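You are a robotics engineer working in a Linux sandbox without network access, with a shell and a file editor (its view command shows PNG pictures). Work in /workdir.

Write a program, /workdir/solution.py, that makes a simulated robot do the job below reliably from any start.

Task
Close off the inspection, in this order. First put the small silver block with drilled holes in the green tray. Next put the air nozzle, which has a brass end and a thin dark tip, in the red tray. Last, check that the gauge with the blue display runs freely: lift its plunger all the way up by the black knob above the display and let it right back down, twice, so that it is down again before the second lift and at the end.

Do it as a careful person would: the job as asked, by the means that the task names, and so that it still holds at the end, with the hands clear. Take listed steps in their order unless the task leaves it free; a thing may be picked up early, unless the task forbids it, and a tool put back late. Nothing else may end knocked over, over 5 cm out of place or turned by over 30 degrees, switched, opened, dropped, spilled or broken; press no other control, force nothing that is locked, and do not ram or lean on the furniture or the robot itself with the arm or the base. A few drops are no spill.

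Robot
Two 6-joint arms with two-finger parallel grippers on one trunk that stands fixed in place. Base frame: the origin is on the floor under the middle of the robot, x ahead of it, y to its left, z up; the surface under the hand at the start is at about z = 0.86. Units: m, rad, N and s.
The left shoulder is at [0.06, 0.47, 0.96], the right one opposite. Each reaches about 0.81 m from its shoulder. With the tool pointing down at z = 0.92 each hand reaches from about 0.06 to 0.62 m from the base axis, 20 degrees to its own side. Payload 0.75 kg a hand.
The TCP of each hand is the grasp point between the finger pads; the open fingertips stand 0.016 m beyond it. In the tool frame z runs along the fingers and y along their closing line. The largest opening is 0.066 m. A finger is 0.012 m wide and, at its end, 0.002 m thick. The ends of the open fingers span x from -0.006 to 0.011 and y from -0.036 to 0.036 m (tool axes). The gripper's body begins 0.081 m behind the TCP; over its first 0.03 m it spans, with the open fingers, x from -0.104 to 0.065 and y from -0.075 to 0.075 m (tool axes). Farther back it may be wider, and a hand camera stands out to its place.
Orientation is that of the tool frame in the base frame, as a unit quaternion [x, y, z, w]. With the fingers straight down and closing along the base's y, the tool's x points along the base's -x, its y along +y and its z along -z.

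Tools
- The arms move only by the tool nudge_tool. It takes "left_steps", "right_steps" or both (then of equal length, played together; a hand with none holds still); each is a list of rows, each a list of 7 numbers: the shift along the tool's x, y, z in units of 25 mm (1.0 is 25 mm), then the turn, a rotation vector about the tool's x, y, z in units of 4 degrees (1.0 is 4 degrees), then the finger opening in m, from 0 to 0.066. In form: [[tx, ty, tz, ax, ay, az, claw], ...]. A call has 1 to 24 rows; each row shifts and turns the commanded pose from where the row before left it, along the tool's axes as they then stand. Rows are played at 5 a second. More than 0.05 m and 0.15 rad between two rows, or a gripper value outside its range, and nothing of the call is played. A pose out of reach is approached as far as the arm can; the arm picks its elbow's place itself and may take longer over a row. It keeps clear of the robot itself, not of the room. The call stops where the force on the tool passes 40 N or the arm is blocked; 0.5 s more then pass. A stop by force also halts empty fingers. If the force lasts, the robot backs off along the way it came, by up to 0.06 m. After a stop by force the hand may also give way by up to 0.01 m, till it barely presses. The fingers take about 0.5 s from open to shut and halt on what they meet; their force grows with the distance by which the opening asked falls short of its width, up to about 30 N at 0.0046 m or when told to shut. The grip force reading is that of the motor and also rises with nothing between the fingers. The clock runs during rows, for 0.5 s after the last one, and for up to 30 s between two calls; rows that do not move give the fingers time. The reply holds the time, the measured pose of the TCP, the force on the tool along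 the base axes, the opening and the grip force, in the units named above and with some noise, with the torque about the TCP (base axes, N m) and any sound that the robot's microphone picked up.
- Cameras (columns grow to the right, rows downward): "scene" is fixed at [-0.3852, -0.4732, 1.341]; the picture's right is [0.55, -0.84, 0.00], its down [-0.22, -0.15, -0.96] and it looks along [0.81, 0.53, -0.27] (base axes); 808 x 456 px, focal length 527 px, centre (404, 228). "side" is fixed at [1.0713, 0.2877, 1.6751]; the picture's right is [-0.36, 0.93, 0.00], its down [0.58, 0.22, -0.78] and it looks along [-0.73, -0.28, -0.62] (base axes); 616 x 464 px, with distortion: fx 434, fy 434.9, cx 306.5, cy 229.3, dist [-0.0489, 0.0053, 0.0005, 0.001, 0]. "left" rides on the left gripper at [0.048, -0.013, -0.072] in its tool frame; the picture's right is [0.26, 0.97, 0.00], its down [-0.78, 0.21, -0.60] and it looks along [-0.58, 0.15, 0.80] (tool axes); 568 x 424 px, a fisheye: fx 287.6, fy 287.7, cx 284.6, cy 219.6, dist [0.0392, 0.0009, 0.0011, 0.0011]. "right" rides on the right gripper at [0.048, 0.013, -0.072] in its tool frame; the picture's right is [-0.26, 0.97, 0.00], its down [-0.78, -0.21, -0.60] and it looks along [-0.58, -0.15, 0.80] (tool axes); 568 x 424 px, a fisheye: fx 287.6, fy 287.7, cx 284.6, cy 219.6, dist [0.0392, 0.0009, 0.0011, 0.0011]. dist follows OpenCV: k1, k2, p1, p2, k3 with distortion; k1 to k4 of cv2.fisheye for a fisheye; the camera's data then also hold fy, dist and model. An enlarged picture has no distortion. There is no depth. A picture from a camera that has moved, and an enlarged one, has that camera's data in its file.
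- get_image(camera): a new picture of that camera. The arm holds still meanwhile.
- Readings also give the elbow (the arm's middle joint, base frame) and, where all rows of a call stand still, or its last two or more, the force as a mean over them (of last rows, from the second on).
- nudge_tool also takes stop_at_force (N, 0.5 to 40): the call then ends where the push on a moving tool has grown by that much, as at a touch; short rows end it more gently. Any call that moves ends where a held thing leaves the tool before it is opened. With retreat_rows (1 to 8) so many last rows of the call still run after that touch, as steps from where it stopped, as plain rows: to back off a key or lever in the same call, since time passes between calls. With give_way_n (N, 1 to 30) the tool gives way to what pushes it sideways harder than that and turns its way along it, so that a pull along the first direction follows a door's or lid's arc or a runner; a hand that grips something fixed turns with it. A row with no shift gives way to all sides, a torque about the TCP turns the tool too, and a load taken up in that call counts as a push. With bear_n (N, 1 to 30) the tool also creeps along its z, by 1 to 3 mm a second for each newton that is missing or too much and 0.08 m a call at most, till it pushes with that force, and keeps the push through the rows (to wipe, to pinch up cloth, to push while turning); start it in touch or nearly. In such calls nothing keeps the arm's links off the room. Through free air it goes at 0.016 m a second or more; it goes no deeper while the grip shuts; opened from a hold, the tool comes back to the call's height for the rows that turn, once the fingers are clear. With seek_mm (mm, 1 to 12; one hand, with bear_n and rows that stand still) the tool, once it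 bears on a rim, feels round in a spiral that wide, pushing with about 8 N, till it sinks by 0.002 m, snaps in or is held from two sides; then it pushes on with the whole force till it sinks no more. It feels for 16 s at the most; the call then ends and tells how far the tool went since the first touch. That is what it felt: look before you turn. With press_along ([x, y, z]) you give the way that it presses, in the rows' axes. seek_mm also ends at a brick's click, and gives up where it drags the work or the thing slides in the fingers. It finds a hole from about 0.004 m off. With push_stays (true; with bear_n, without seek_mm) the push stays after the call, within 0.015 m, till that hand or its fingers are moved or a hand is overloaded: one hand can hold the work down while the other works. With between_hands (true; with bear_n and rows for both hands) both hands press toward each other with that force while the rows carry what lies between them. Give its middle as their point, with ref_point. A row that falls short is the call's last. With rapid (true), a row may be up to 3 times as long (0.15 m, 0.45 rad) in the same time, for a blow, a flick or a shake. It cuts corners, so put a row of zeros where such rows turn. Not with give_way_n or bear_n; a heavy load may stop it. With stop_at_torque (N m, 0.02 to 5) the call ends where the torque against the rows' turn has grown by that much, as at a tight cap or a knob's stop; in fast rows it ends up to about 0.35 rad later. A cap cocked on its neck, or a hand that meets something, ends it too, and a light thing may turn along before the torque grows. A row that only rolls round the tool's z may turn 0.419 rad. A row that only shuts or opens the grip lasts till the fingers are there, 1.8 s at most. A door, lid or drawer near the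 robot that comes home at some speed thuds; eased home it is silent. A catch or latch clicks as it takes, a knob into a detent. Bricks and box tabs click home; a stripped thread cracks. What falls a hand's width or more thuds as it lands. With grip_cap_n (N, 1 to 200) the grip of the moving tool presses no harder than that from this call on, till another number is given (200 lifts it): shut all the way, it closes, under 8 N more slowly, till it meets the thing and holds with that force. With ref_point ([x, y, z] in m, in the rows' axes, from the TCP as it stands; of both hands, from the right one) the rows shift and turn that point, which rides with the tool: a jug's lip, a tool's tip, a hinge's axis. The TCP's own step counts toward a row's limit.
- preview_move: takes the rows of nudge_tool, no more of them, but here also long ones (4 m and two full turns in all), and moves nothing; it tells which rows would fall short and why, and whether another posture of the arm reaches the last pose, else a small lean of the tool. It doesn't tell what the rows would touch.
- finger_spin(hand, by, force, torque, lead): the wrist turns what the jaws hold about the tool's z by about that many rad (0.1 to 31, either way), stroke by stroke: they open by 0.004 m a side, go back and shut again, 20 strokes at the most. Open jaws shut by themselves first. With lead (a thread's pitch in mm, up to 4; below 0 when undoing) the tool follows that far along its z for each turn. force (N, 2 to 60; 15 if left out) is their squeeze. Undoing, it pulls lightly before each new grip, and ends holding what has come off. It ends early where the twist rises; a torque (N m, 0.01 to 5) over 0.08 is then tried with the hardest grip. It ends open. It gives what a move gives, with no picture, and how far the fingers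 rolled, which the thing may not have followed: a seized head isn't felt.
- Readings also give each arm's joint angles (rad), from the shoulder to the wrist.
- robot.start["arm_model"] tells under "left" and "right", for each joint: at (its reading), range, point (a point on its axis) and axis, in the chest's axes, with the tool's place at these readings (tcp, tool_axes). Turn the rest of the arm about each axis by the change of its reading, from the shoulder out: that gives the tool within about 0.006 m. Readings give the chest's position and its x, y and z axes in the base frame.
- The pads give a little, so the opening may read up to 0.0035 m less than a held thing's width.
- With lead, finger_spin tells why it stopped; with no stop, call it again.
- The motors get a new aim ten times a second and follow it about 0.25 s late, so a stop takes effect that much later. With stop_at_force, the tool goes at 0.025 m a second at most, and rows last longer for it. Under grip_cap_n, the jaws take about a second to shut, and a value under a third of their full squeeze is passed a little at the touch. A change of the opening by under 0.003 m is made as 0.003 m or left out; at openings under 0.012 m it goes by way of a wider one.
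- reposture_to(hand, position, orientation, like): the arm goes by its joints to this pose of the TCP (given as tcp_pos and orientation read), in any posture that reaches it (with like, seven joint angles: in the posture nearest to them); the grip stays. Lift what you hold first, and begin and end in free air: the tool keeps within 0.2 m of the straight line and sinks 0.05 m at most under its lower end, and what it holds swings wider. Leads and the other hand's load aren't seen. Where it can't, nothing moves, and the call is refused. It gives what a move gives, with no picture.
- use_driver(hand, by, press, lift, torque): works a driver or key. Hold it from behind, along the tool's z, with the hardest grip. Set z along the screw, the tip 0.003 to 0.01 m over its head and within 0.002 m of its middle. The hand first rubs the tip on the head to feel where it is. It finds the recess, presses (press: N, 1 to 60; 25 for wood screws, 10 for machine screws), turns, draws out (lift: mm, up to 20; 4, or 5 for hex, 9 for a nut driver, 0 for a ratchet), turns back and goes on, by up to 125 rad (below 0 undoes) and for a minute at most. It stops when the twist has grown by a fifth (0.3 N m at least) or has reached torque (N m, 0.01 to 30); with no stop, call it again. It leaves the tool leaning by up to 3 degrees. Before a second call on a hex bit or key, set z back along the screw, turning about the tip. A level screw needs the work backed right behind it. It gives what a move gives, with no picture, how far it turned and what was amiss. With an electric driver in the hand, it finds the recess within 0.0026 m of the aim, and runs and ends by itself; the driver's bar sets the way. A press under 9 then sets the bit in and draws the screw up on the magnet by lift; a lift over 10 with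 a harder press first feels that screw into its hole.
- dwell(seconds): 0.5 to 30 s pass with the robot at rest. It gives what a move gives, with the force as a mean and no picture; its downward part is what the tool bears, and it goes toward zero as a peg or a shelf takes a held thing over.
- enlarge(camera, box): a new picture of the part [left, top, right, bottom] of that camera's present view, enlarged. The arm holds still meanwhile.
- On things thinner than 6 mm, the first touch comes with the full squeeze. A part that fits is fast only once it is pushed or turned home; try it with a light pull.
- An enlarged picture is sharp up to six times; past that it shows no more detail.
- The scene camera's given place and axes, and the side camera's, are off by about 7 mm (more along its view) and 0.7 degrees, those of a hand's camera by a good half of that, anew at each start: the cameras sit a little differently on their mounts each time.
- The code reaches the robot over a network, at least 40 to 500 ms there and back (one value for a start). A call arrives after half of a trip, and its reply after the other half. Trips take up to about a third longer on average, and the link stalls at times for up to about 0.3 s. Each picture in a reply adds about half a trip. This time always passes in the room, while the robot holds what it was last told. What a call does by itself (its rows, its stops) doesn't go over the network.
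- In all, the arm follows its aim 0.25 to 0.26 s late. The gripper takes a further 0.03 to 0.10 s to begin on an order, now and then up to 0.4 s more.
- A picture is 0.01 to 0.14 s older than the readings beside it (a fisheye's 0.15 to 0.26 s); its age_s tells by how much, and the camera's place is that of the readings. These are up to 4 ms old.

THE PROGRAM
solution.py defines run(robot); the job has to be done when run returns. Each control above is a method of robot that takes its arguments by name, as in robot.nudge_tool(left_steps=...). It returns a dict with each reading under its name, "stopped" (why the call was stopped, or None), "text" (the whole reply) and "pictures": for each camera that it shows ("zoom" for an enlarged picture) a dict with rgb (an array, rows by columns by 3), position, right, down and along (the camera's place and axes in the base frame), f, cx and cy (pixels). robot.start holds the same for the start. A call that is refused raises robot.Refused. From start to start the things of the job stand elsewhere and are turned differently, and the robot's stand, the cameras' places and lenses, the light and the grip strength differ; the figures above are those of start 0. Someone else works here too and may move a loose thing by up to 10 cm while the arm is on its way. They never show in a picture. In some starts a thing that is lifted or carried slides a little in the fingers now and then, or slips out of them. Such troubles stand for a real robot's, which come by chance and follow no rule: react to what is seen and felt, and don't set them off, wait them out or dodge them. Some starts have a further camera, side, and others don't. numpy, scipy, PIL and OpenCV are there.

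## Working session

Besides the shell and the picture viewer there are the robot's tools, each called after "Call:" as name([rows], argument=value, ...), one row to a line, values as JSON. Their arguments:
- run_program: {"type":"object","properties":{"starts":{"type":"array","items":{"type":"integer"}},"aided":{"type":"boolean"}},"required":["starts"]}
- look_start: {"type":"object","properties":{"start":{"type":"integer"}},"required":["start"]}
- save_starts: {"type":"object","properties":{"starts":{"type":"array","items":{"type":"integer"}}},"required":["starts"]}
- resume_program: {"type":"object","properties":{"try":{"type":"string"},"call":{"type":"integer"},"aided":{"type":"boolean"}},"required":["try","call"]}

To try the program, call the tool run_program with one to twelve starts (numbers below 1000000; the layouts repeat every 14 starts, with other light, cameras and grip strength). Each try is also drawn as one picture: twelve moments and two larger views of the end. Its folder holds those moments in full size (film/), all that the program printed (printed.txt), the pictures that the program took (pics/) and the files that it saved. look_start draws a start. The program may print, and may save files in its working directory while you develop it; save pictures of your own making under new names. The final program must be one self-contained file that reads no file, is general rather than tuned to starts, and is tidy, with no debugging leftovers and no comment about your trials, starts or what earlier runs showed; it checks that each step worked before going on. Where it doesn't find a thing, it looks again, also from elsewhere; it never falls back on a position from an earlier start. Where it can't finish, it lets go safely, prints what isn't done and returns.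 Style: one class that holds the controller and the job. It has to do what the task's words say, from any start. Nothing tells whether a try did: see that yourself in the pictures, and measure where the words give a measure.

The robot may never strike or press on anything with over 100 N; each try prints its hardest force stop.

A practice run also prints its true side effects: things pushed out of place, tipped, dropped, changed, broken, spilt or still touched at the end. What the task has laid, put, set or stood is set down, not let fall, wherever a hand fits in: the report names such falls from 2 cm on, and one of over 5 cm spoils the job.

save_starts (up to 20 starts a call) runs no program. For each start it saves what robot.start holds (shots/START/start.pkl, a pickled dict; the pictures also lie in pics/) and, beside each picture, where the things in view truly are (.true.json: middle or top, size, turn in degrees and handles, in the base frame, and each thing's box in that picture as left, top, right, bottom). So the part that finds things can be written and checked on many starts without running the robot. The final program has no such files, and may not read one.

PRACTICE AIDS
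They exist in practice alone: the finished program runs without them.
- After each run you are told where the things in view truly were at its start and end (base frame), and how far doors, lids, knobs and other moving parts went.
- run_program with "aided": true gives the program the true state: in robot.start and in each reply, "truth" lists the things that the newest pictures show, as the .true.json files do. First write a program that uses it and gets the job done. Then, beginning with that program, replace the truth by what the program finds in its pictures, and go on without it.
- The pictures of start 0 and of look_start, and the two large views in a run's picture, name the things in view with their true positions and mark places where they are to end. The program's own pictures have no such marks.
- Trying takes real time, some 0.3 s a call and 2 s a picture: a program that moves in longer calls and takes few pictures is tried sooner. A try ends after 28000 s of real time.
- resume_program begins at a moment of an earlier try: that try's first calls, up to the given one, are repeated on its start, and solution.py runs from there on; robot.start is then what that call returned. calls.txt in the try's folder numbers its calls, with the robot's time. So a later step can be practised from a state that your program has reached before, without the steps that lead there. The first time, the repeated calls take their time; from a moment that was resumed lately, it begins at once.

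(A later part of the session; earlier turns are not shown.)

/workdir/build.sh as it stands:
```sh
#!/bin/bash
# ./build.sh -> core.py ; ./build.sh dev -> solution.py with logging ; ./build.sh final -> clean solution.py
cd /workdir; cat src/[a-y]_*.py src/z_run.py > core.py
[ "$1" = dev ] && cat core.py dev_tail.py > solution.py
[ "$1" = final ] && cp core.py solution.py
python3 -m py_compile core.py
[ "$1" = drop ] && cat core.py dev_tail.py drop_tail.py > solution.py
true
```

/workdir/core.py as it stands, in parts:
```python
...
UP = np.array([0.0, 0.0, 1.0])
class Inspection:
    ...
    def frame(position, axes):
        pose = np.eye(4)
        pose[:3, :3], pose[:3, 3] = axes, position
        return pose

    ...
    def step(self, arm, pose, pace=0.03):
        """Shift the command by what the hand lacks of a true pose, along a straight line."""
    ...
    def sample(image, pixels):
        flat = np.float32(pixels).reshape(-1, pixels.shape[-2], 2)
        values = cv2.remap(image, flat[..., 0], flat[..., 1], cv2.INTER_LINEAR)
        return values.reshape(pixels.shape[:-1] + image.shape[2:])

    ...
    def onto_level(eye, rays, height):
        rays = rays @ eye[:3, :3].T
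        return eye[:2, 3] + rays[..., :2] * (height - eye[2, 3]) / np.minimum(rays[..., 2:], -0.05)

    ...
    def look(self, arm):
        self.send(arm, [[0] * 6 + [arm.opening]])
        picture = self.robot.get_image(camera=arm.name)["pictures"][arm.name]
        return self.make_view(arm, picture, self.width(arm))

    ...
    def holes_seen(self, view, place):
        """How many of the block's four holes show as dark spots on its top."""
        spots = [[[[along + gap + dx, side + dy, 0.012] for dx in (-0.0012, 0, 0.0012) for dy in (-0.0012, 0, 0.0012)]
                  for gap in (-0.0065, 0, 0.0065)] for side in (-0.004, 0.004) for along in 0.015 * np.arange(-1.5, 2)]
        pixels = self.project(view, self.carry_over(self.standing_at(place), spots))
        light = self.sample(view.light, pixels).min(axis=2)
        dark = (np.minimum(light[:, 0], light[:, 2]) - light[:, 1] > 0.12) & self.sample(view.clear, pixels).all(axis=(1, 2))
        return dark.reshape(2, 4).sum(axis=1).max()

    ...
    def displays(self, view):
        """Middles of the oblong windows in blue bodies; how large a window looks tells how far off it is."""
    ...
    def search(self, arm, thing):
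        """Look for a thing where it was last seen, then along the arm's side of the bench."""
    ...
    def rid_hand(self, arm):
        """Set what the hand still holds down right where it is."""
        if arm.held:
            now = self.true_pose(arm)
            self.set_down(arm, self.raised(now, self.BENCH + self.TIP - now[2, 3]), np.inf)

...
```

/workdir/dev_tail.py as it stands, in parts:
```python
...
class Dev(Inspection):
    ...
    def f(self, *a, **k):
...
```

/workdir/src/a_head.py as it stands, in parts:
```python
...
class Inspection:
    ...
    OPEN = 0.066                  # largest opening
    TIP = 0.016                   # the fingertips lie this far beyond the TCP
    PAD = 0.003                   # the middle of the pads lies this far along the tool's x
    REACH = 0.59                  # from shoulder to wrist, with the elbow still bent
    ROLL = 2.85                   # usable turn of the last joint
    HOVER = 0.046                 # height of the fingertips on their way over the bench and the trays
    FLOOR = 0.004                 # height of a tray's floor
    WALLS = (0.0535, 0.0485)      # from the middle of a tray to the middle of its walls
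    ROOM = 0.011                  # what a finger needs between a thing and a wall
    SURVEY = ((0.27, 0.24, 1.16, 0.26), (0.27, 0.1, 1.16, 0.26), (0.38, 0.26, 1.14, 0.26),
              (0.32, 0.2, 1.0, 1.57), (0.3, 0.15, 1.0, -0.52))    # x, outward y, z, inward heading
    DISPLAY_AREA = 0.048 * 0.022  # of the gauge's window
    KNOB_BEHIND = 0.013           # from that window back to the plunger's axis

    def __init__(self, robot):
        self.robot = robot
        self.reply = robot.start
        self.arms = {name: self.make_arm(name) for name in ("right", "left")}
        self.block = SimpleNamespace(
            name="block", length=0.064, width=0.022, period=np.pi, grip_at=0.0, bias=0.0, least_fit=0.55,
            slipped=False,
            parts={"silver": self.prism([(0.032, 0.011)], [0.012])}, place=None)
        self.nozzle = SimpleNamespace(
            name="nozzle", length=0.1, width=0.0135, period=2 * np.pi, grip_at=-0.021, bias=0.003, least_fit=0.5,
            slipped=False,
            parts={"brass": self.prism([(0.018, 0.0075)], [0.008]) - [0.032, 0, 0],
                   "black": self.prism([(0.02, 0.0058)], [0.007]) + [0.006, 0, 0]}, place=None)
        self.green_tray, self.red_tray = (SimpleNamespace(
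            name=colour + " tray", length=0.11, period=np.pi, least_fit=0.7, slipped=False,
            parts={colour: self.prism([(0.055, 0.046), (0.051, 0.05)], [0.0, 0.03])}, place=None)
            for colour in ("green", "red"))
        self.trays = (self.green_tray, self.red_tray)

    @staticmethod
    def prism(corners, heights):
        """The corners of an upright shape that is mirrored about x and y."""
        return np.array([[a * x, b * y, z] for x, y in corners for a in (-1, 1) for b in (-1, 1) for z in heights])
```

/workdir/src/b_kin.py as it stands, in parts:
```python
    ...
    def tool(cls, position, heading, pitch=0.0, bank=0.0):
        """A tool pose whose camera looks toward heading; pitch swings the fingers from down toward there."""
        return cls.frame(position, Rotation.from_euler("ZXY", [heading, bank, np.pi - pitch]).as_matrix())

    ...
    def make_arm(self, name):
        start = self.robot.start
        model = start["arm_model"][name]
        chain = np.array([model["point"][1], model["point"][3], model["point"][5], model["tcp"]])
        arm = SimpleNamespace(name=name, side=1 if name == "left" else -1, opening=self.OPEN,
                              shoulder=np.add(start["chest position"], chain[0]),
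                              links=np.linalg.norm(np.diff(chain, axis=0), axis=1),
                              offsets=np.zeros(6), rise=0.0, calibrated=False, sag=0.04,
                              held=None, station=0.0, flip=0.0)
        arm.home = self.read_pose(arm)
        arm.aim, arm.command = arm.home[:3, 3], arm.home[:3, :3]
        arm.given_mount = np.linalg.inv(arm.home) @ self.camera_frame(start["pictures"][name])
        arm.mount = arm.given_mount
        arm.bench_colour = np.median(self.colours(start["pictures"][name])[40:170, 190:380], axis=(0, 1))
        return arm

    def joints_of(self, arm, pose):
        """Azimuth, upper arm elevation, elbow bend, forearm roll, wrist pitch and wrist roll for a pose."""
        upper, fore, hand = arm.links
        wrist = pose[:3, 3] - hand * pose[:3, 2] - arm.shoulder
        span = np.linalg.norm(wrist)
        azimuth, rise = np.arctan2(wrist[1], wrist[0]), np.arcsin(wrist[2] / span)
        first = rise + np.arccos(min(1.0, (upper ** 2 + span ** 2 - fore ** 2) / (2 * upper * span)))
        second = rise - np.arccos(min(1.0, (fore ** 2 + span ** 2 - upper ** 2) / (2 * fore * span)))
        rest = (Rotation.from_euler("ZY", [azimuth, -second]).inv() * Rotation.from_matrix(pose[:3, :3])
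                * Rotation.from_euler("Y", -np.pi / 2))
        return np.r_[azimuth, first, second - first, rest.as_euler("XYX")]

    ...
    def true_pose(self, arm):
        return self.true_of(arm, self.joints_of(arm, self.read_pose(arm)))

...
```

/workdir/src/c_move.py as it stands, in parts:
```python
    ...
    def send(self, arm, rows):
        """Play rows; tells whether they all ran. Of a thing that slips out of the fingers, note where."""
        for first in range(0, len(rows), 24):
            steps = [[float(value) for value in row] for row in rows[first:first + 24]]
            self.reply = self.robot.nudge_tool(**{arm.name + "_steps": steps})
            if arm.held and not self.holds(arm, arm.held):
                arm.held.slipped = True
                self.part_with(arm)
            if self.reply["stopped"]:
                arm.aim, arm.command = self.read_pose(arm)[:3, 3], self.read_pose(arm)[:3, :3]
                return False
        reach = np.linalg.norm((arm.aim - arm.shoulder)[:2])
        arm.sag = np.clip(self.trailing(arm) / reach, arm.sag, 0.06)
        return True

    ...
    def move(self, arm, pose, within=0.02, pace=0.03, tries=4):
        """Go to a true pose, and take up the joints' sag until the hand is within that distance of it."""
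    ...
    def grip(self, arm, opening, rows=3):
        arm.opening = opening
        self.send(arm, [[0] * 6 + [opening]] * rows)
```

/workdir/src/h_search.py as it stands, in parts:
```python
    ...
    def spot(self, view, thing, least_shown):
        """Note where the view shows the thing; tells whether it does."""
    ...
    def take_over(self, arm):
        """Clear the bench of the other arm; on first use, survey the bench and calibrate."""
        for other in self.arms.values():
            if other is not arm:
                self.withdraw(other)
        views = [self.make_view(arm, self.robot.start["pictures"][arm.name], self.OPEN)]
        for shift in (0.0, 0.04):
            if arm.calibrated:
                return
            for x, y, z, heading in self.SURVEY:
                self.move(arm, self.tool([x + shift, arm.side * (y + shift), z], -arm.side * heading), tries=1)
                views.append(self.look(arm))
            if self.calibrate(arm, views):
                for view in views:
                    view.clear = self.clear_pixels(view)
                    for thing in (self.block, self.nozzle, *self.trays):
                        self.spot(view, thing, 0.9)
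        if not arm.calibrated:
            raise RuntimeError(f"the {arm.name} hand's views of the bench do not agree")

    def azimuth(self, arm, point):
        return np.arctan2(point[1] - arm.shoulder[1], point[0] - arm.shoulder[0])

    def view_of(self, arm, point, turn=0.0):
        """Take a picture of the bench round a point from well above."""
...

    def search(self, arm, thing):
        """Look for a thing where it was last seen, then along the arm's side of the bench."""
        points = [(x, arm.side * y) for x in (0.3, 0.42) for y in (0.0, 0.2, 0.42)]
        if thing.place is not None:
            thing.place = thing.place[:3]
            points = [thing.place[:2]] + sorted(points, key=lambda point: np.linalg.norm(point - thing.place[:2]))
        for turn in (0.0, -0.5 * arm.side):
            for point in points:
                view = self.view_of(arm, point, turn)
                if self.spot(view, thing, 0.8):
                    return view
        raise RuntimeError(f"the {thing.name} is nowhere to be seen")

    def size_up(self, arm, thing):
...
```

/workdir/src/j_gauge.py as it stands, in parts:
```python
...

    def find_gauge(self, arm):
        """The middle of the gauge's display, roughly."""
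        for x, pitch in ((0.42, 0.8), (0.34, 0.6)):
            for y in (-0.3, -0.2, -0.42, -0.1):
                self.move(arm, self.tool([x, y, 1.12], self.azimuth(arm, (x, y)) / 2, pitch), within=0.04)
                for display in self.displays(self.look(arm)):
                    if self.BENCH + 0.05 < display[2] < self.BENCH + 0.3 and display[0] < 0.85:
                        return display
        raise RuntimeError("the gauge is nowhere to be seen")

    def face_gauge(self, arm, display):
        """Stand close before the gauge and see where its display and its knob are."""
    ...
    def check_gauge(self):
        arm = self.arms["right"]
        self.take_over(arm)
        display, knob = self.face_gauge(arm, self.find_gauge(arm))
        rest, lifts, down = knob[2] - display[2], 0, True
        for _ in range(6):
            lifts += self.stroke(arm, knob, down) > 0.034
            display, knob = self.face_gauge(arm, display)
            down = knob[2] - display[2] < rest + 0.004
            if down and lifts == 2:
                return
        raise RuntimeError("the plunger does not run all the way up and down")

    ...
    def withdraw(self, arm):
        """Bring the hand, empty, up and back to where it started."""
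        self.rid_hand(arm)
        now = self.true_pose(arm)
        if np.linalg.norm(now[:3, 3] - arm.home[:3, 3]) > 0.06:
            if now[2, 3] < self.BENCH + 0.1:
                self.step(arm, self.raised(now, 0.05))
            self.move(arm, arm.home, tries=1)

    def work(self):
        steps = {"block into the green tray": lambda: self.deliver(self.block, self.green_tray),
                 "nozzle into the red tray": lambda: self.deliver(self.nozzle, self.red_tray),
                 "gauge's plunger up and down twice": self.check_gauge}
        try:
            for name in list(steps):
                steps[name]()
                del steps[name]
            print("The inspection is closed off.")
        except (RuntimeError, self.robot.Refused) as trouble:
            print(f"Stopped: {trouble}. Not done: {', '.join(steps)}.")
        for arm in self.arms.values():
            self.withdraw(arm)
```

```bash
cd /workdir; cat > ev3.py <<'EOF'
import sys,glob,re
for run in sorted(glob.glob(sys.argv[1])):
    L=open(run+'/dev.txt').read().splitlines()
    on=False;seq=[]
    for l in L:
        if '>stroke' in l: on=True;seq=[]
        elif on and 'send' in l and 'op 0.000' in l:
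            p=[float(x) for x in re.search(r'p \[(.*?)\]',l)[1].split(',')]; F=[float(x) for x in re.search(r'F \[(.*?)\]',l)[1].split(',')]
            seq.append((p[2],F,'stopped' in l))
        elif on and '<run_to_stop' in l:
            z0=seq[0][0]
            print(run[5:],' '.join('%.0f(%.0f,%.0f)%s'%(1000*(z-z0),(F[0]**2+F[1]**2)**.5,F[2],'!'*s) for z,F,s in seq[1:-1])); on=False
EOF
python3 ev3.py 'runs/014*'; python3 ev3.py 'runs/009*'
```

```text
014_start130 2(22,-2) 5(23,-6) 8(20,-7) 13(20,-7) 18(23,-7) 23(24,-8) 27(20,-9) 35(24,-9) 40(29,-14) 40(25,-14) 40(32,-19)
014_start130 2(30,-6) 4(25,-7) 6(18,-7) 11(20,-7) 16(23,-9) 21(25,-8) 28(28,-8) 32(24,-9) 39(25,-9) 41(28,-15) 41(31,-18)
014_start143 2(24,-2) 4(25,-6) 6(22,-7) 10(28,-6) 13(21,-7) 17(23,-8) 22(26,-9) 25(19,-9) 31(22,-10) 36(23,-10) 40(28,-14) 40(3,-1)! 41(17,-11) 41(20,-15) 41(25,-18) 41(24,-22)
014_start143 2(28,-5) 4(22,-6) 6(18,-7) 11(25,-7) 13(22,-7) 18(24,-8) 23(24,-9) 26(23,-8) 31(21,-9) 37(23,-9) 40(36,-18) 40(27,-21) 40(31,-24)
014_start144 1(22,-6) 4(22,-7) 8(23,-8) 14(25,-7) 20(27,-8) 24(24,-8) 30(26,-9) 34(24,-10) 40(27,-11) 40(27,-16) 40(31,-19)
014_start144 2(26,-6) 4(23,-7) 9(24,-7) 14(26,-8) 16(20,-8) 23(24,-8) 29(27,-9) 33(21,-9) 40(28,-12) 40(27,-14) 40(29,-18)
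014_start145 2(22,-5) 5(23,-6) 8(24,-7) 11(22,-7) 14(18,-8) 19(19,-8) 23(21,-9) 27(20,-9) 32(19,-9) 39(21,-9) 40(28,-18) 40(27,-20)
014_start145 2(20,-2) 5(17,-6) 8(17,-6) 12(17,-7) 16(19,-8) 19(16,-9) 23(15,-8) 29(16,-9) 35(17,-10) 40(19,-12) 40(25,-19) 40(25,-21)
014_start148 2(24,-4) 4(26,-7) 6(18,-8) 10(20,-8) 14(24,-9) 20(26,-10) 21(22,-10) 28(22,-10) 37(34,-10) 38(23,-11) 41(34,-18) 41(28,-22) 41(26,-23)
014_start148 1(28,-7) 4(29,-7) 6(17,-8) 10(24,-9) 14(20,-8) 19(24,-9) 23(17,-8) 29(17,-8) 35(29,-10) 40(23,-10) 40(10,4)! 40(26,-12) 40(26,-16) 41(25,-19) 41(28,-23)
014_start152 0(20,-6) 3(19,-6) 6(21,-8) 10(23,-7) 14(24,-8) 17(20,-8) 22(21,-9) 27(24,-9) 32(25,-10) 37(23,-11) 40(11,5)! 40(13,-12) 40(18,-15) 41(22,-19) 41(26,-21)
014_start152 0(19,-5) 3(19,-6) 6(21,-6) 10(22,-7) 14(24,-8) 19(27,-8) 22(21,-10) 28(24,-9) 34(26,-10) 37(23,-10) 41(30,-17) 41(26,-22) 41(31,-24)
009_start108 1(23,-2) 4(25,-7) 5(17,-7) 9(22,-7) 12(22,-8) 16(24,-8) 21(27,-9) 24(22,-10) 29(23,-10) 34(24,-10) 40(34,-16) 40(33,-21) 41(30,-24)
009_start108 2(23,-2) 4(23,-6) 7(25,-7) 9(22,-8) 13(25,-8) 17(25,-8) 19(20,-10) 25(23,-10) 31(27,-10) 35(25,-10) 40(24,-12) 40(33,-21) 40(2,-1)! 40(8,-8) 40(18,-15) 41(22,-19) 41(27,-21)
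009_start109 1(26,-4) 3(24,-7) 5(21,-9) 12(28,-8) 17(29,-10) 18(18,-10) 24(19,-10) 29(17,-11) 39(24,-12) 40(30,-17) 40(20,-18)
009_start109 2(28,-3) 5(27,-8) 7(21,-8) 10(17,-10) 16(20,-9) 23(27,-10) 30(28,-10) 30(18,-10) 37(19,-11) 40(26,-18) 40(34,-21) 40(28,-24)
009_start111 1(29,-3) 2(17,-3) 5(20,-8) 10(21,-7) 14(17,-9) 18(17,-8) 23(20,-10) 30(23,-10) 39(31,-10) 40(28,-14) 40(30,-18)
009_start111 1(25,-7) 4(25,-7) 8(27,-7) 10(22,-8) 16(23,-9) 24(32,-9) 25(22,-10) 30(22,-11) 38(25,-10) 40(30,-16) 41(28,-19) 40(9,1)! 40(15,-12) 41(26,-17) 41(31,-20) 41(22,-23)
009_start112 1(23,-5) 4(24,-6) 8(32,-5) 9(21,-8) 13(23,-7) 17(24,-8) 20(22,-9) 28(29,-10) 30(19,-10) 39(26,-9) 40(28,-15) 41(31,-20)
009_start112 2(29,-4) 3(14,-5) 5(18,-7) 11(26,-7) 13(22,-8) 18(24,-6) 22(27,-9) 27(17,-7) 32(22,-9) 37(25,-9) 39(11,5)! 40(16,-11) 40(27,-15) 40(27,-19) 40(28,-21)
009_start113 0(23,-4) 3(32,-6) 4(14,-5) 7(18,-8) 13(27,-8) 17(23,-10) 21(24,-10) 25(19,-9) 31(18,-8) 39(30,-10) 40(23,-14) 39(15,5)! 39(11,-9) 40(23,-17) 41(28,-20) 41(29,-22)
009_start113 2(30,-3) 2(12,-3) 5(20,-8) 9(22,-8) 14(23,-10) 18(25,-10) 21(21,-10) 27(23,-10) 33(25,-11) 37(21,-11) 40(34,-20) 40(24,-20) 40(15,5)! 40(14,-11) 40(25,-18) 40(24,-20) 40(30,-23)
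009_start9 2(26,-2) 4(19,-6) 7(22,-7) 10(23,-7) 15(25,-8) 19(26,-8) 22(22,-10) 28(25,-9) 34(27,-10) 40(27,-10) 40(29,-17) 41(26,-20)
009_start9 2(20,-3) 5(20,-6) 7(22,-6) 11(23,-7) 15(26,-8) 18(22,-8) 22(22,-8) 28(25,-9) 34(27,-10) 39(27,-11) 40(25,-15) 41(31,-22)
```

```bash
cd /workdir; cp -r src src_014; python3 - <<'EOF'
import re
def sub(path, old, new):
    s = open(path).read()
    assert s.count(old) == 1, (path, old, s.count(old))
    open(path, 'w').write(s.replace(old, new))

s = open('src/a_head.py').read()
a = s.index('        self.block = SimpleNamespace(')
b = s.index('    @staticmethod\n    def prism')
s = s[:a] + '''        self.block = self.make_thing("block", 0.064, np.pi, 0.55, width=0.022, grip_at=0.0, bias=0.0,
                                     parts={"silver": self.prism([(0.032, 0.011)], [0.012])})
        self.nozzle = self.make_thing("nozzle", 0.1, 2 * np.pi, 0.5, width=0.0135, grip_at=-0.021, bias=0.003,
                                      parts={"brass": self.prism([(0.018, 0.0075)], [0.008]) - [0.032, 0, 0],
                                             "black": self.prism([(0.02, 0.0058)], [0.007]) + [0.006, 0, 0]})
        shell = self.prism([(0.055, 0.046), (0.051, 0.05)], [0.0, 0.03])
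        self.green_tray = self.make_thing("green tray", 0.11, np.pi, 0.7, parts={"green": shell})
        self.red_tray = self.make_thing("red tray", 0.11, np.pi, 0.7, parts={"red": shell})
        self.trays = (self.green_tray, self.red_tray)

    @staticmethod
    def make_thing(name, length, period, least_fit, **shape):
        """A thing to be found. It looks the same after a turn by its period; parts gives its shape by colour."""
        return SimpleNamespace(name=name, length=length, period=period, least_fit=least_fit,
                               place=None, slipped=False, **shape)

''' + s[b:]
s = s.replace('''    ROOM = 0.011                  # what a finger needs between a thing and a wall
''', '''    ROOM = 0.011                  # what a finger needs between a thing and a wall
    SAG = (0.04, 0.06)            # least and most by which a hand trails below its aim, per metre of reach
''')
open('src/a_head.py', 'w').write(s)

sub('src/b_kin.py', 'sag=0.04,', 'sag=self.SAG[0],')
sub('src/c_move.py', 'arm.sag, 0.06)', 'arm.sag, self.SAG[1])')

# search with either arm
sub('src/h_search.py', '''    def search(self, arm, thing):
        """Look for a thing where it was last seen, then along the arm's side of the bench."""
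        points = [(x, arm.side * y) for x in (0.3, 0.42) for y in (0.0, 0.2, 0.42)]
        if thing.place is not None:
            thing.place = thing.place[:3]
            points = [thing.place[:2]] + sorted(points, key=lambda point: np.linalg.norm(point - thing.place[:2]))
        for turn in (0.0, -0.5 * arm.side):
            for point in points:
                view = self.view_of(arm, point, turn)
                if self.spot(view, thing, 0.8):
                    return view
        raise RuntimeError(f"the {thing.name} is nowhere to be seen")
''', '''    def sweep(self, arm, thing):
        """Look for a thing where it was last seen, then along the arm's side of the bench; gives the view of it."""
        points = [(x, arm.side * y) for x in (0.3, 0.42) for y in (0.0, 0.2, 0.42)]
        if thing.place is not None:
            thing.place = thing.place[:3]
            points = [thing.place[:2]] + sorted(points, key=lambda point: np.linalg.norm(point - thing.place[:2]))
        for turn in (0.0, -0.5 * arm.side):
            for point in points:
                view = self.view_of(arm, point, turn)
                if self.spot(view, thing, 0.8):
                    return view
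        return None

    def search(self, arm, thing):
        """Find a thing with this arm or, failing that, with the other."""
        view = self.sweep(arm, thing)
        if view is None:
            self.take_over(self.other(arm))
            view = self.sweep(self.other(arm), thing)
            self.take_over(arm)
        if view is None:
            raise RuntimeError(f"the {thing.name} is nowhere to be seen")
        return view
''')
sub('src/h_search.py', '''        for other in self.arms.values():
            if other is not arm:
                self.withdraw(other)
''', '''        self.withdraw(self.other(arm))
''')
sub('src/b_kin.py', '''    def joints_of(self, arm, pose):''', '''    def other(self, arm):
        return self.arms["left" if arm.name == "right" else "right"]

    def joints_of(self, arm, pose):''')

sub('src/j_gauge.py', '''    def find_gauge(self, arm):
        """The middle of the gauge's display, roughly."""
        for x, pitch in ((0.42, 0.8), (0.34, 0.6)):
            for y in (-0.3, -0.2, -0.42, -0.1):
                self.move(arm, self.tool([x, y, 1.12], self.azimuth(arm, (x, y)) / 2, pitch), within=0.04)
                for display in self.displays(self.look(arm)):
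                    if self.BENCH + 0.05 < display[2] < self.BENCH + 0.3 and display[0] < 0.85:
                        return display
        raise RuntimeError("the gauge is nowhere to be seen")
''', '''    def find_gauge(self):
        """The arm that has found the gauge, and roughly the middle of its display."""
        for arm in self.arms.values():
            self.take_over(arm)
            for x, pitch in ((0.42, 0.8), (0.34, 0.6)):
                for y in arm.side * np.array([0.3, 0.2, 0.42, 0.1]):
                    self.move(arm, self.tool([x, y, 1.12], self.azimuth(arm, (x, y)) / 2, pitch), within=0.04)
                    for display in self.displays(self.look(arm)):
                        if self.BENCH + 0.05 < display[2] < self.BENCH + 0.3 and display[0] < 0.85:
                            return arm, display
        raise RuntimeError("the gauge is nowhere to be seen")
''')
sub('src/j_gauge.py', '''        arm = self.arms["right"]
        self.take_over(arm)
        display, knob = self.face_gauge(arm, self.find_gauge(arm))
''', '''        """Stroke the plunger till it has been up twice, and see after each stroke that it is right down again."""
        arm, display = self.find_gauge()
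        display, knob = self.face_gauge(arm, display)
''')
sub('src/j_gauge.py', '''        self.rid_hand(arm)
        now = self.true_pose(arm)
''', '''        self.rid_hand(arm)
        if arm.opening < self.OPEN:
            self.grip(arm, self.OPEN)
        now = self.true_pose(arm)
''')
sub('src/j_gauge.py', '''        except (RuntimeError, self.robot.Refused) as trouble:
''', '''        except Exception as trouble:     # whatever it is, the hands must still let go and draw back
''')
EOF
./build.sh; awk 'length > 120 {print FILENAME": "FNR": "length": "$0}' src/*.py
```

```text
src/e_cal.py: 70: 121:             return np.concatenate([np.subtract(*(self.onto_level(eyes[index], rays, self.BENCH) for index, rays in pair))
src/f_find.py: 87: 125:         dark = (np.minimum(light[:, 0], light[:, 2]) - light[:, 1] > 0.12) & self.sample(view.clear, pixels).all(axis=(1, 2))
src/g_see_gauge.py: 22: 123:                 if 1.7 < max(sides) / min(sides) < 2.9 and area > 0.88 * np.prod(sides) and 0.18 < area / body.sum() < 0.5:
src/i_pick.py: 173: 121:         """Lower what the hand holds toward a pose, and let it go if it comes to rest that near; tells whether it did."""
src/j_gauge.py: 62: 121:         self.step(arm, self.frame(self.true_pose(arm)[:3, 3] - 0.05 * pose[:3, 2] + 0.01 * UP, pose[:3, :3]), pace=0.015)
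```

```bash
cd /workdir; python3 - <<'EOF'
def sub(path, old, new):
    s = open(path).read()
    assert s.count(old) == 1, (path, old, s.count(old))
    open(path, 'w').write(s.replace(old, new))
sub('src/e_cal.py', '''            return np.concatenate([np.subtract(*(self.onto_level(eyes[index], rays, self.BENCH) for index, rays in pair))
                                   for pair in matches] + [np.zeros((0, 2))])
''', '''            spots = [[self.onto_level(eyes[index], rays, self.BENCH) for index, rays in pair] for pair in matches]
            return np.concatenate([one - other for one, other in spots] + [np.zeros((0, 2))])
''')
sub('src/f_find.py', '''        light = self.sample(view.light, pixels).min(axis=2)
        dark = (np.minimum(light[:, 0], light[:, 2]) - light[:, 1] > 0.12) & self.sample(view.clear, pixels).all(axis=(1, 2))
''', '''        light, visible = self.sample(view.light, pixels).min(axis=2), self.sample(view.clear, pixels).all(axis=(1, 2))
        dark = (np.minimum(light[:, 0], light[:, 2]) - light[:, 1] > 0.12) & visible
''')
sub('src/g_see_gauge.py', '''                if 1.7 < max(sides) / min(sides) < 2.9 and area > 0.88 * np.prod(sides) and 0.18 < area / body.sum() < 0.5:
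''', '''                oblong = 1.7 < max(sides) / min(sides) < 2.9 and area > 0.88 * np.prod(sides)
                if oblong and 0.18 < area / body.sum() < 0.5:
''')
sub('src/i_pick.py', '''"""Lower what the hand holds toward a pose, and let it go if it comes to rest that near; tells whether it did."""''',
 '''"""Lower what is held toward a pose, and let it go if it comes to rest that near; tells whether it did."""''')
sub('src/j_gauge.py', '''        self.step(arm, self.frame(self.true_pose(arm)[:3, 3] - 0.05 * pose[:3, 2] + 0.01 * UP, pose[:3, :3]), pace=0.015)
''', '''        away = self.true_pose(arm)[:3, 3] - 0.05 * pose[:3, 2] + 0.01 * UP
        self.step(arm, self.frame(away, pose[:3, :3]), pace=0.015)
''')
EOF
./build.sh; awk 'length > 120 {print FILENAME": "FNR": "length": "$0}' src/*.py
python3 - <<'EOF'
import re
s=open('/workdir/core.py').read()
for n in re.findall(r'def (\w+)\(',s):
    if len(re.findall(r'\b'+n+r'\b',s))<2: print('unused',n)
for n in re.findall(r'^    ([A-Z_]+) =',s,re.M):
    if len(re.findall(r'\b'+n+r'\b',s))<2: print('unused',n)
EOF
python3 -m pyflakes core.py 2>&1 | head
./build.sh dev
```

```text
unused __init__
python3.13: No module named pyflakes
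```

Call:
run_program(starts=[210,211,216,217,218,220,223])

```text
start 210: the program ran to its end; ended at 270 s after 229 calls; force stops 0; side effects: none; picture: runs/015_start210/film.png
truly, at the start (base frame, m): drilled aluminium block middle [0.297, -0.226, 0.866], turned 103.0 degrees; green pass tray middle [0.419, -0.267, 0.875], turned 178.0 degrees; brass air nozzle middle [0.337, -0.122, 0.867], turned 92.0 degrees; red reject tray middle [0.34, 0.121, 0.875], turned 24.0 degrees; gauge plunger middle [0.7, -0.19, 0.985], slid to -0.0 (shut 0.0, open 0.04); parts scale tare button middle [0.514, -0.415, 0.879], slid to -0.0 (shut 0.0, open 0.002); scorched ring middle [0.51, 0.36, 0.863], turned -90.0 degrees; blue rag middle [0.549, -0.544, 0.863], its own corners [[0.49, -0.495, 0.861], [0.489, -0.5, 0.863], [0.491, -0.501, 0.865], [0.494, -0.496, 0.866]], 27% lying open; socket screw middle [0.485, 0.279, 0.865], turned -102.0 degrees; scorched ring middle [0.56, 0.348, 0.863], turned -90.0 degrees; parts scale middle [0.6, -0.36, 0.869], turned -90.0 degrees; socket screw middle [0.572, 0.298, 0.865], turned -21.0 degrees; socket screw middle [0.537, 0.254, 0.865], turned -66.0 degrees; spring clip middle [0.532, 0.698, 0.866], turned 88.0 degrees; push-in fitting middle [0.67, 0.49, 0.91], turned -90.0 degrees; insulating tape middle [0.52, -0.21, 0.869], turned -90.0 degrees
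truly, at the end (base frame, m): drilled aluminium block middle [0.419, -0.27, 0.87], turned 135.0 degrees; green pass tray middle [0.418, -0.27, 0.875], turned 178.0 degrees; brass air nozzle middle [0.343, 0.117, 0.871], turned -19.0 degrees; red reject tray middle [0.342, 0.117, 0.875], turned 24.0 degrees; gauge plunger middle [0.7, -0.19, 0.985], slid to -0.0 (shut 0.0, open 0.04); parts scale tare button middle [0.514, -0.415, 0.879], slid to -0.0 (shut 0.0, open 0.002); scorched ring middle [0.51, 0.36, 0.863], turned -90.0 degrees; socket screw middle [0.485, 0.279, 0.865], turned -102.0 degrees; blue rag middle [0.549, -0.544, 0.863], its own corners [[0.49, -0.495, 0.861], [0.489, -0.5, 0.863], [0.491, -0.501, 0.865], [0.494, -0.496, 0.866]], 27% lying open; scorched ring middle [0.56, 0.348, 0.863], turned -90.0 degrees; socket screw middle [0.537, 0.254, 0.865], turned -66.0 degrees; socket screw middle [0.572, 0.298, 0.865], turned -21.0 degrees; parts scale middle [0.6, -0.36, 0.869], turned -90.0 degrees
truly, parts that move: gauge plunger slides from 0 (shut) to 40 (open) mm: -0 at the start, -0 to 40 on the way, -0 at the end; parts scale tare button slides from 0 (shut) to 2 (open) mm: -0 at the start, -0 to -0 on the way, -0 at the end; throttle knob turns from -90 (shut) to 90 (open) degrees: 90 at the start, 90 to 90 on the way, 90 at the end; test cylinder rod slides from 0 (shut) to 60 (open) mm: 0 at the start, 0 to 0 on the way, 0 at the end; hand valve lever turns from -20 (shut) to 20 (open) degrees: -20 at the start, -20 to -20 on the way, -20 at the end
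The inspection is closed off.

start 211: the program ran to its end; ended at 290 s after 234 calls; force stops 1, the hardest at 40 N; side effects: none; picture: runs/015_start211/film.png
truly, at the start (base frame, m): drilled aluminium block middle [0.234, -0.223, 0.866], turned 57.0 degrees; green pass tray middle [0.395, -0.328, 0.875], turned -99.0 degrees; brass air nozzle middle [0.259, -0.108, 0.867], turned 120.0 degrees; red reject tray middle [0.393, 0.161, 0.875], turned 101.0 degrees; gauge plunger middle [0.7, -0.19, 0.985], slid to -0.0 (shut 0.0, open 0.04); parts scale tare button middle [0.514, -0.415, 0.879], slid to -0.0 (shut 0.0, open 0.002); scorched ring middle [0.51, 0.36, 0.863], turned -90.0 degrees; blue rag middle [0.549, -0.544, 0.863], its own corners [[0.49, -0.495, 0.861], [0.489, -0.5, 0.863], [0.491, -0.501, 0.865], [0.494, -0.496, 0.866]], 27% lying open; socket screw middle [0.485, 0.279, 0.865], turned -102.0 degrees; scorched ring middle [0.56, 0.348, 0.863], turned -90.0 degrees; parts scale middle [0.6, -0.36, 0.869], turned -90.0 degrees; socket screw middle [0.572, 0.298, 0.865], turned -21.0 degrees; socket screw middle [0.537, 0.254, 0.865], turned -66.0 degrees; spring clip middle [0.532, 0.698, 0.866], turned 88.0 degrees; push-in fitting middle [0.67, 0.49, 0.91], turned -90.0 degrees; insulating tape middle [0.52, -0.21, 0.869], turned -90.0 degrees
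truly, at the end (base frame, m): drilled aluminium block middle [0.394, -0.332, 0.87], turned 38.0 degrees; green pass tray middle [0.394, -0.332, 0.875], turned -99.0 degrees; brass air nozzle middle [0.391, 0.16, 0.871], turned -36.0 degrees; red reject tray middle [0.39, 0.159, 0.875], turned 101.0 degrees; gauge plunger middle [0.7, -0.19, 0.985], slid to -0.0 (shut 0.0, open 0.04); parts scale tare button middle [0.514, -0.415, 0.879], slid to -0.0 (shut 0.0, open 0.002); scorched ring middle [0.51, 0.36, 0.863], turned -90.0 degrees; socket screw middle [0.485, 0.279, 0.865], turned -102.0 degrees; blue rag middle [0.549, -0.544, 0.863], its own corners [[0.49, -0.495, 0.861], [0.489, -0.5, 0.863], [0.491, -0.501, 0.865], [0.494, -0.496, 0.866]], 27% lying open; scorched ring middle [0.56, 0.348, 0.863], turned -90.0 degrees; socket screw middle [0.537, 0.254, 0.865], turned -66.0 degrees; socket screw middle [0.572, 0.298, 0.865], turned -21.0 degrees; parts scale middle [0.6, -0.36, 0.869], turned -90.0 degrees
truly, parts that move: gauge plunger slides from 0 (shut) to 40 (open) mm: -0 at the start, -0 to 40 on the way, -0 at the end; parts scale tare button slides from 0 (shut) to 2 (open) mm: -0 at the start, -0 to -0 on the way, -0 at the end; throttle knob turns from -90 (shut) to 90 (open) degrees: 90 at the start, 90 to 90 on the way, 90 at the end; test cylinder rod slides from 0 (shut) to 60 (open) mm: 0 at the start, 0 to 0 on the way, 0 at the end; hand valve lever turns from -20 (shut) to 20 (open) degrees: -20 at the start, -20 to -20 on the way, -20 at the end
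The inspection is closed off.

start 216: the program ran to its end; ended at 275 s after 229 calls; force stops 0; side effects: none; picture: runs/015_start216/film.png
truly, at the start (base frame, m): drilled aluminium block middle [0.261, -0.036, 0.866], turned -38.0 degrees; green pass tray middle [0.372, -0.288, 0.875], turned 104.0 degrees; brass air nozzle middle [0.365, -0.112, 0.867], turned -34.0 degrees; red reject tray middle [0.363, 0.18, 0.875], turned -3.0 degrees; gauge plunger middle [0.7, -0.19, 0.985], slid to -0.0 (shut 0.0, open 0.04); parts scale tare button middle [0.514, -0.415, 0.879], slid to -0.0 (shut 0.0, open 0.002); scorched ring middle [0.51, 0.36, 0.863], turned -90.0 degrees; blue rag middle [0.549, -0.544, 0.863], its own corners [[0.49, -0.495, 0.861], [0.489, -0.5, 0.863], [0.491, -0.501, 0.865], [0.494, -0.496, 0.866]], 27% lying open; socket screw middle [0.485, 0.279, 0.865], turned -102.0 degrees; scorched ring middle [0.56, 0.348, 0.863], turned -90.0 degrees; parts scale middle [0.6, -0.36, 0.869], turned -90.0 degrees; socket screw middle [0.572, 0.298, 0.865], turned -21.0 degrees; socket screw middle [0.537, 0.254, 0.865], turned -66.0 degrees; spring clip middle [0.532, 0.698, 0.866], turned 88.0 degrees; push-in fitting middle [0.67, 0.49, 0.91], turned -90.0 degrees; insulating tape middle [0.52, -0.21, 0.869], turned -90.0 degrees
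truly, at the end (base frame, m): drilled aluminium block middle [0.367, -0.294, 0.87], turned -34.0 degrees; green pass tray middle [0.364, -0.295, 0.875], turned 103.0 degrees; brass air nozzle middle [0.364, 0.175, 0.871], turned -46.0 degrees; red reject tray middle [0.36, 0.176, 0.875], turned -2.0 degrees; gauge plunger middle [0.7, -0.19, 0.985], slid to -0.0 (shut 0.0, open 0.04); parts scale tare button middle [0.514, -0.415, 0.879], slid to -0.0 (shut 0.0, open 0.002); scorched ring middle [0.51, 0.36, 0.863], turned -90.0 degrees; blue rag middle [0.549, -0.544, 0.863], its own corners [[0.49, -0.495, 0.861], [0.489, -0.5, 0.863], [0.491, -0.501, 0.865], [0.494, -0.496, 0.866]], 27% lying open; socket screw middle [0.485, 0.279, 0.865], turned -102.0 degrees; scorched ring middle [0.56, 0.348, 0.863], turned -90.0 degrees; parts scale middle [0.6, -0.36, 0.869], turned -90.0 degrees; socket screw middle [0.537, 0.254, 0.865], turned -66.0 degrees; socket screw middle [0.572, 0.298, 0.865], turned -21.0 degrees; insulating tape middle [0.52, -0.21, 0.869], turned -90.0 degrees
truly, parts that move: gauge plunger slides from 0 (shut) to 40 (open) mm: -0 at the start, -0 to 40 on the way, -0 at the end; parts scale tare button slides from 0 (shut) to 2 (open) mm: -0 at the start, -0 to -0 on the way, -0 at the end; throttle knob turns from -90 (shut) to 90 (open) degrees: 90 at the start, 90 to 90 on the way, 90 at the end; test cylinder rod slides from 0 (shut) to 60 (open) mm: 0 at the start, 0 to 0 on the way, 0 at the end; hand valve lever turns from -20 (shut) to 20 (open) degrees: -20 at the start, -20 to -20 on the way, -20 at the end
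The inspection is closed off.

start 217: the program ran to its end; ended at 296 s after 225 calls; force stops 1, the hardest at 40 N; side effects: none; picture: runs/015_start217/film.png
truly, at the start (base frame, m): drilled aluminium block middle [0.234, -0.002, 0.866], turned 175.0 degrees; green pass tray middle [0.268, -0.342, 0.875], turned -70.0 degrees; brass air nozzle middle [0.44, -0.155, 0.867], turned 83.0 degrees; red reject tray middle [0.295, 0.143, 0.875], turned 119.0 degrees; gauge plunger middle [0.7, -0.19, 0.985], slid to -0.0 (shut 0.0, open 0.04); parts scale tare button middle [0.514, -0.415, 0.879], slid to -0.0 (shut 0.0, open 0.002); scorched ring middle [0.51, 0.36, 0.863], turned -90.0 degrees; blue rag middle [0.549, -0.544, 0.863], its own corners [[0.49, -0.495, 0.861], [0.489, -0.5, 0.863], [0.491, -0.501, 0.865], [0.494, -0.496, 0.866]], 27% lying open; socket screw middle [0.485, 0.279, 0.865], turned -102.0 degrees; scorched ring middle [0.56, 0.348, 0.863], turned -90.0 degrees; parts scale middle [0.6, -0.36, 0.869], turned -90.0 degrees; socket screw middle [0.537, 0.254, 0.865], turned -66.0 degrees; socket screw middle [0.572, 0.298, 0.865], turned -21.0 degrees; push-in fitting middle [0.67, 0.49, 0.91], turned -90.0 degrees; insulating tape middle [0.52, -0.21, 0.869], turned -90.0 degrees
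truly, at the end (base frame, m): drilled aluminium block middle [0.268, -0.346, 0.87], turned 152.0 degrees; green pass tray middle [0.267, -0.347, 0.875], turned -70.0 degrees; brass air nozzle middle [0.296, 0.149, 0.871], turned -20.0 degrees; red reject tray middle [0.294, 0.151, 0.875], turned 118.0 degrees; gauge plunger middle [0.7, -0.19, 0.985], slid to -0.0 (shut 0.0, open 0.04); parts scale tare button middle [0.514, -0.415, 0.879], slid to -0.0 (shut 0.0, open 0.002); scorched ring middle [0.51, 0.36, 0.863], turned -90.0 degrees; blue rag middle [0.549, -0.544, 0.863], its own corners [[0.49, -0.495, 0.861], [0.489, -0.5, 0.863], [0.491, -0.501, 0.865], [0.494, -0.496, 0.866]], 27% lying open; socket screw middle [0.485, 0.279, 0.865], turned -102.0 degrees; scorched ring middle [0.56, 0.348, 0.863], turned -90.0 degrees; parts scale middle [0.6, -0.36, 0.869], turned -90.0 degrees; socket screw middle [0.572, 0.298, 0.865], turned -21.0 degrees; socket screw middle [0.537, 0.254, 0.865], turned -66.0 degrees
truly, parts that move: gauge plunger slides from 0 (shut) to 40 (open) mm: -0 at the start, -0 to 40 on the way, -0 at the end; parts scale tare button slides from 0 (shut) to 2 (open) mm: -0 at the start, -0 to -0 on the way, -0 at the end; throttle knob turns from -90 (shut) to 90 (open) degrees: 90 at the start, 90 to 90 on the way, 90 at the end; test cylinder rod slides from 0 (shut) to 60 (open) mm: 0 at the start, 0 to 0 on the way, 0 at the end; hand valve lever turns from -20 (shut) to 20 (open) degrees: -20 at the start, -20 to -20 on the way, -20 at the end
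The inspection is closed off.

start 218: the program ran to its end; ended at 280 s after 196 calls; force stops 1, the hardest at 40 N; side effects: none; picture: runs/015_start218/film.png
truly, at the start (base frame, m): drilled aluminium block middle [0.347, -0.072, 0.866], turned -164.0 degrees; green pass tray middle [0.289, -0.248, 0.875], turned 20.0 degrees; brass air nozzle middle [0.285, 0.013, 0.867], turned 131.0 degrees; red reject tray middle [0.365, 0.165, 0.875], turned -179.0 degrees; gauge plunger middle [0.7, -0.19, 0.985], slid to -0.0 (shut 0.0, open 0.04); parts scale tare button middle [0.514, -0.415, 0.879], slid to -0.0 (shut 0.0, open 0.002); scorched ring middle [0.51, 0.36, 0.863], turned -90.0 degrees; blue rag middle [0.549, -0.544, 0.863], its own corners [[0.49, -0.495, 0.861], [0.489, -0.5, 0.863], [0.491, -0.501, 0.865], [0.494, -0.496, 0.866]], 27% lying open; socket screw middle [0.485, 0.279, 0.865], turned -102.0 degrees; scorched ring middle [0.56, 0.348, 0.863], turned -90.0 degrees; parts scale middle [0.6, -0.36, 0.869], turned -90.0 degrees; socket screw middle [0.572, 0.298, 0.865], turned -21.0 degrees; socket screw middle [0.537, 0.254, 0.865], turned -66.0 degrees; spring clip middle [0.532, 0.698, 0.866], turned 88.0 degrees; push-in fitting middle [0.67, 0.49, 0.91], turned -90.0 degrees; insulating tape middle [0.52, -0.21, 0.869], turned -90.0 degrees
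truly, at the end (base frame, m): drilled aluminium block middle [0.29, -0.249, 0.87], turned -117.0 degrees; green pass tray middle [0.29, -0.248, 0.875], turned 20.0 degrees; brass air nozzle middle [0.366, 0.171, 0.871], turned 138.0 degrees; red reject tray middle [0.364, 0.165, 0.875], turned -179.0 degrees; gauge plunger middle [0.7, -0.19, 0.985], slid to -0.0 (shut 0.0, open 0.04); parts scale tare button middle [0.514, -0.415, 0.879], slid to -0.0 (shut 0.0, open 0.002); scorched ring middle [0.51, 0.36, 0.863], turned -90.0 degrees; socket screw middle [0.485, 0.279, 0.865], turned -102.0 degrees; blue rag middle [0.549, -0.544, 0.863], its own corners [[0.49, -0.495, 0.861], [0.489, -0.5, 0.863], [0.491, -0.501, 0.865], [0.494, -0.496, 0.866]], 27% lying open; scorched ring middle [0.56, 0.348, 0.863], turned -90.0 degrees; socket screw middle [0.572, 0.298, 0.865], turned -21.0 degrees; socket screw middle [0.537, 0.254, 0.865], turned -66.0 degrees; parts scale middle [0.6, -0.36, 0.869], turned -90.0 degrees
truly, parts that move: gauge plunger slides from 0 (shut) to 40 (open) mm: -0 at the start, -0 to 40 on the way, -0 at the end; parts scale tare button slides from 0 (shut) to 2 (open) mm: -0 at the start, -0 to -0 on the way, -0 at the end; throttle knob turns from -90 (shut) to 90 (open) degrees: 90 at the start, 90 to 90 on the way, 90 at the end; test cylinder rod slides from 0 (shut) to 60 (open) mm: 0 at the start, 0 to 0 on the way, 0 at the end; hand valve lever turns from -20 (shut) to 20 (open) degrees: -20 at the start, -20 to -20 on the way, -20 at the end
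The inspection is closed off.

start 220: the program ran to its end; ended at 302 s after 265 calls; force stops 1, the hardest at 40 N; side effects: none; picture: runs/015_start220/film.png
truly, at the start (base frame, m): drilled aluminium block middle [0.246, -0.236, 0.866], turned -71.0 degrees; green pass tray middle [0.368, -0.453, 0.875], turned -131.0 degrees; brass air nozzle middle [0.406, -0.143, 0.867], turned -30.0 degrees; red reject tray middle [0.332, 0.091, 0.875], turned -165.0 degrees; gauge plunger middle [0.7, -0.29, 0.985], slid to -0.0 (shut 0.0, open 0.04); parts scale tare button middle [0.514, -0.515, 0.879], slid to -0.0 (shut 0.0, open 0.002); spring clip middle [0.532, 0.598, 0.866], turned 88.0 degrees; insulating tape middle [0.52, -0.31, 0.869], turned -90.0 degrees; spring clip middle [0.55, 0.6, 0.866], turned -92.0 degrees; yellow clip tray middle [0.55, 0.62, 0.875], turned -90.0 degrees; spring clip middle [0.532, 0.645, 0.866], turned -89.0 degrees; parts scale middle [0.6, -0.46, 0.869], turned -90.0 degrees; spring clip middle [0.568, 0.598, 0.866], turned -87.0 degrees; scorched ring middle [0.51, 0.26, 0.863], turned -90.0 degrees; blue rag middle [0.549, -0.644, 0.863], its own corners [[0.49, -0.595, 0.861], [0.489, -0.6, 0.863], [0.491, -0.601, 0.865], [0.494, -0.596, 0.866]], 27% lying open; spring clip middle [0.55, 0.647, 0.866], turned -85.0 degrees
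truly, at the end (base frame, m): drilled aluminium block middle [0.366, -0.455, 0.87], turned -89.0 degrees; green pass tray middle [0.367, -0.454, 0.875], turned -131.0 degrees; brass air nozzle middle [0.336, 0.096, 0.871], turned -31.0 degrees; red reject tray middle [0.333, 0.097, 0.875], turned -168.0 degrees; gauge plunger middle [0.7, -0.29, 0.985], slid to -0.0 (shut 0.0, open 0.04); parts scale tare button middle [0.514, -0.515, 0.879], slid to -0.0 (shut 0.0, open 0.002); insulating tape middle [0.52, -0.31, 0.869], turned -90.0 degrees; spring clip middle [0.55, 0.6, 0.866], turned -92.0 degrees; yellow clip tray middle [0.55, 0.62, 0.875], turned -90.0 degrees; spring clip middle [0.532, 0.645, 0.866], turned -89.0 degrees; spring clip middle [0.568, 0.598, 0.866], turned -87.0 degrees; parts scale middle [0.6, -0.46, 0.869], turned -90.0 degrees; scorched ring middle [0.51, 0.26, 0.863], turned -90.0 degrees; spring clip middle [0.55, 0.647, 0.866], turned -85.0 degrees; blue rag middle [0.549, -0.644, 0.863], its own corners [[0.49, -0.595, 0.861], [0.489, -0.6, 0.863], [0.491, -0.601, 0.865], [0.494, -0.596, 0.866]], 27% lying open; spring clip middle [0.586, 0.601, 0.866], turned 86.0 degrees
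truly, parts that move: gauge plunger slides from 0 (shut) to 40 (open) mm: -0 at the start, -0 to 40 on the way, -0 at the end; parts scale tare button slides from 0 (shut) to 2 (open) mm: -0 at the start, -0 to -0 on the way, -0 at the end; throttle knob turns from -90 (shut) to 90 (open) degrees: 90 at the start, 90 to 90 on the way, 90 at the end; hand valve lever turns from -20 (shut) to 20 (open) degrees: -20 at the start, -20 to -20 on the way, -20 at the end; test cylinder rod slides from 0 (shut) to 60 (open) mm: 0 at the start, 0 to 0 on the way, 0 at the end
The inspection is closed off.

start 223: the program ran to its end; ended at 255 s after 193 calls; force stops 0; side effects: none; picture: runs/015_start223/film.png
truly, at the start (base frame, m): drilled aluminium block middle [0.247, 0.03, 0.866], turned 137.0 degrees; green pass tray middle [0.298, -0.279, 0.875], turned -14.0 degrees; brass air nozzle middle [0.306, -0.07, 0.867], turned -40.0 degrees; red reject tray middle [0.343, 0.185, 0.875], turned 28.0 degrees; gauge plunger middle [0.7, -0.19, 0.985], slid to -0.0 (shut 0.0, open 0.04); parts scale tare button middle [0.514, -0.415, 0.879], slid to -0.0 (shut 0.0, open 0.002); scorched ring middle [0.51, 0.36, 0.863], turned -90.0 degrees; blue rag middle [0.549, -0.544, 0.863], its own corners [[0.49, -0.495, 0.861], [0.489, -0.5, 0.863], [0.491, -0.501, 0.865], [0.494, -0.496, 0.866]], 27% lying open; socket screw middle [0.485, 0.279, 0.865], turned -102.0 degrees; scorched ring middle [0.56, 0.348, 0.863], turned -90.0 degrees; parts scale middle [0.6, -0.36, 0.869], turned -90.0 degrees; socket screw middle [0.572, 0.298, 0.865], turned -21.0 degrees; socket screw middle [0.537, 0.254, 0.865], turned -66.0 degrees; spring clip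 middle [0.532, 0.698, 0.866], turned 88.0 degrees; push-in fitting middle [0.67, 0.49, 0.91], turned -90.0 degrees; insulating tape middle [0.52, -0.21, 0.869], turned -90.0 degrees
truly, at the end (base frame, m): drilled aluminium block middle [0.296, -0.281, 0.87], turned 123.0 degrees; green pass tray middle [0.294, -0.281, 0.875], turned -14.0 degrees; brass air nozzle middle [0.349, 0.19, 0.871], turned -14.0 degrees; red reject tray middle [0.343, 0.185, 0.875], turned 28.0 degrees; gauge plunger middle [0.7, -0.19, 0.985], slid to -0.0 (shut 0.0, open 0.04); parts scale tare button middle [0.514, -0.415, 0.879], slid to -0.0 (shut 0.0, open 0.002); scorched ring middle [0.51, 0.36, 0.863], turned -90.0 degrees; blue rag middle [0.549, -0.544, 0.863], its own corners [[0.49, -0.495, 0.861], [0.489, -0.5, 0.863], [0.491, -0.501, 0.865], [0.494, -0.496, 0.866]], 27% lying open; socket screw middle [0.485, 0.279, 0.865], turned -102.0 degrees; scorched ring middle [0.56, 0.348, 0.863], turned -90.0 degrees; parts scale middle [0.6, -0.36, 0.869], turned -90.0 degrees; socket screw middle [0.572, 0.298, 0.865], turned -21.0 degrees; socket screw middle [0.537, 0.254, 0.865], turned -66.0 degrees; push-in fitting middle [0.67, 0.49, 0.91], turned -90.0 degrees
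truly, parts that move: gauge plunger slides from 0 (shut) to 40 (open) mm: -0 at the start, -0 to 40 on the way, -0 at the end; parts scale tare button slides from 0 (shut) to 2 (open) mm: -0 at the start, -0 to -0 on the way, -0 at the end; throttle knob turns from -90 (shut) to 90 (open) degrees: 90 at the start, 90 to 90 on the way, 90 at the end; test cylinder rod slides from 0 (shut) to 60 (open) mm: 0 at the start, 0 to 0 on the way, 0 at the end; hand valve lever turns from -20 (shut) to 20 (open) degrees: -20 at the start, -20 to -20 on the way, -20 at the end
The inspection is closed off.
```

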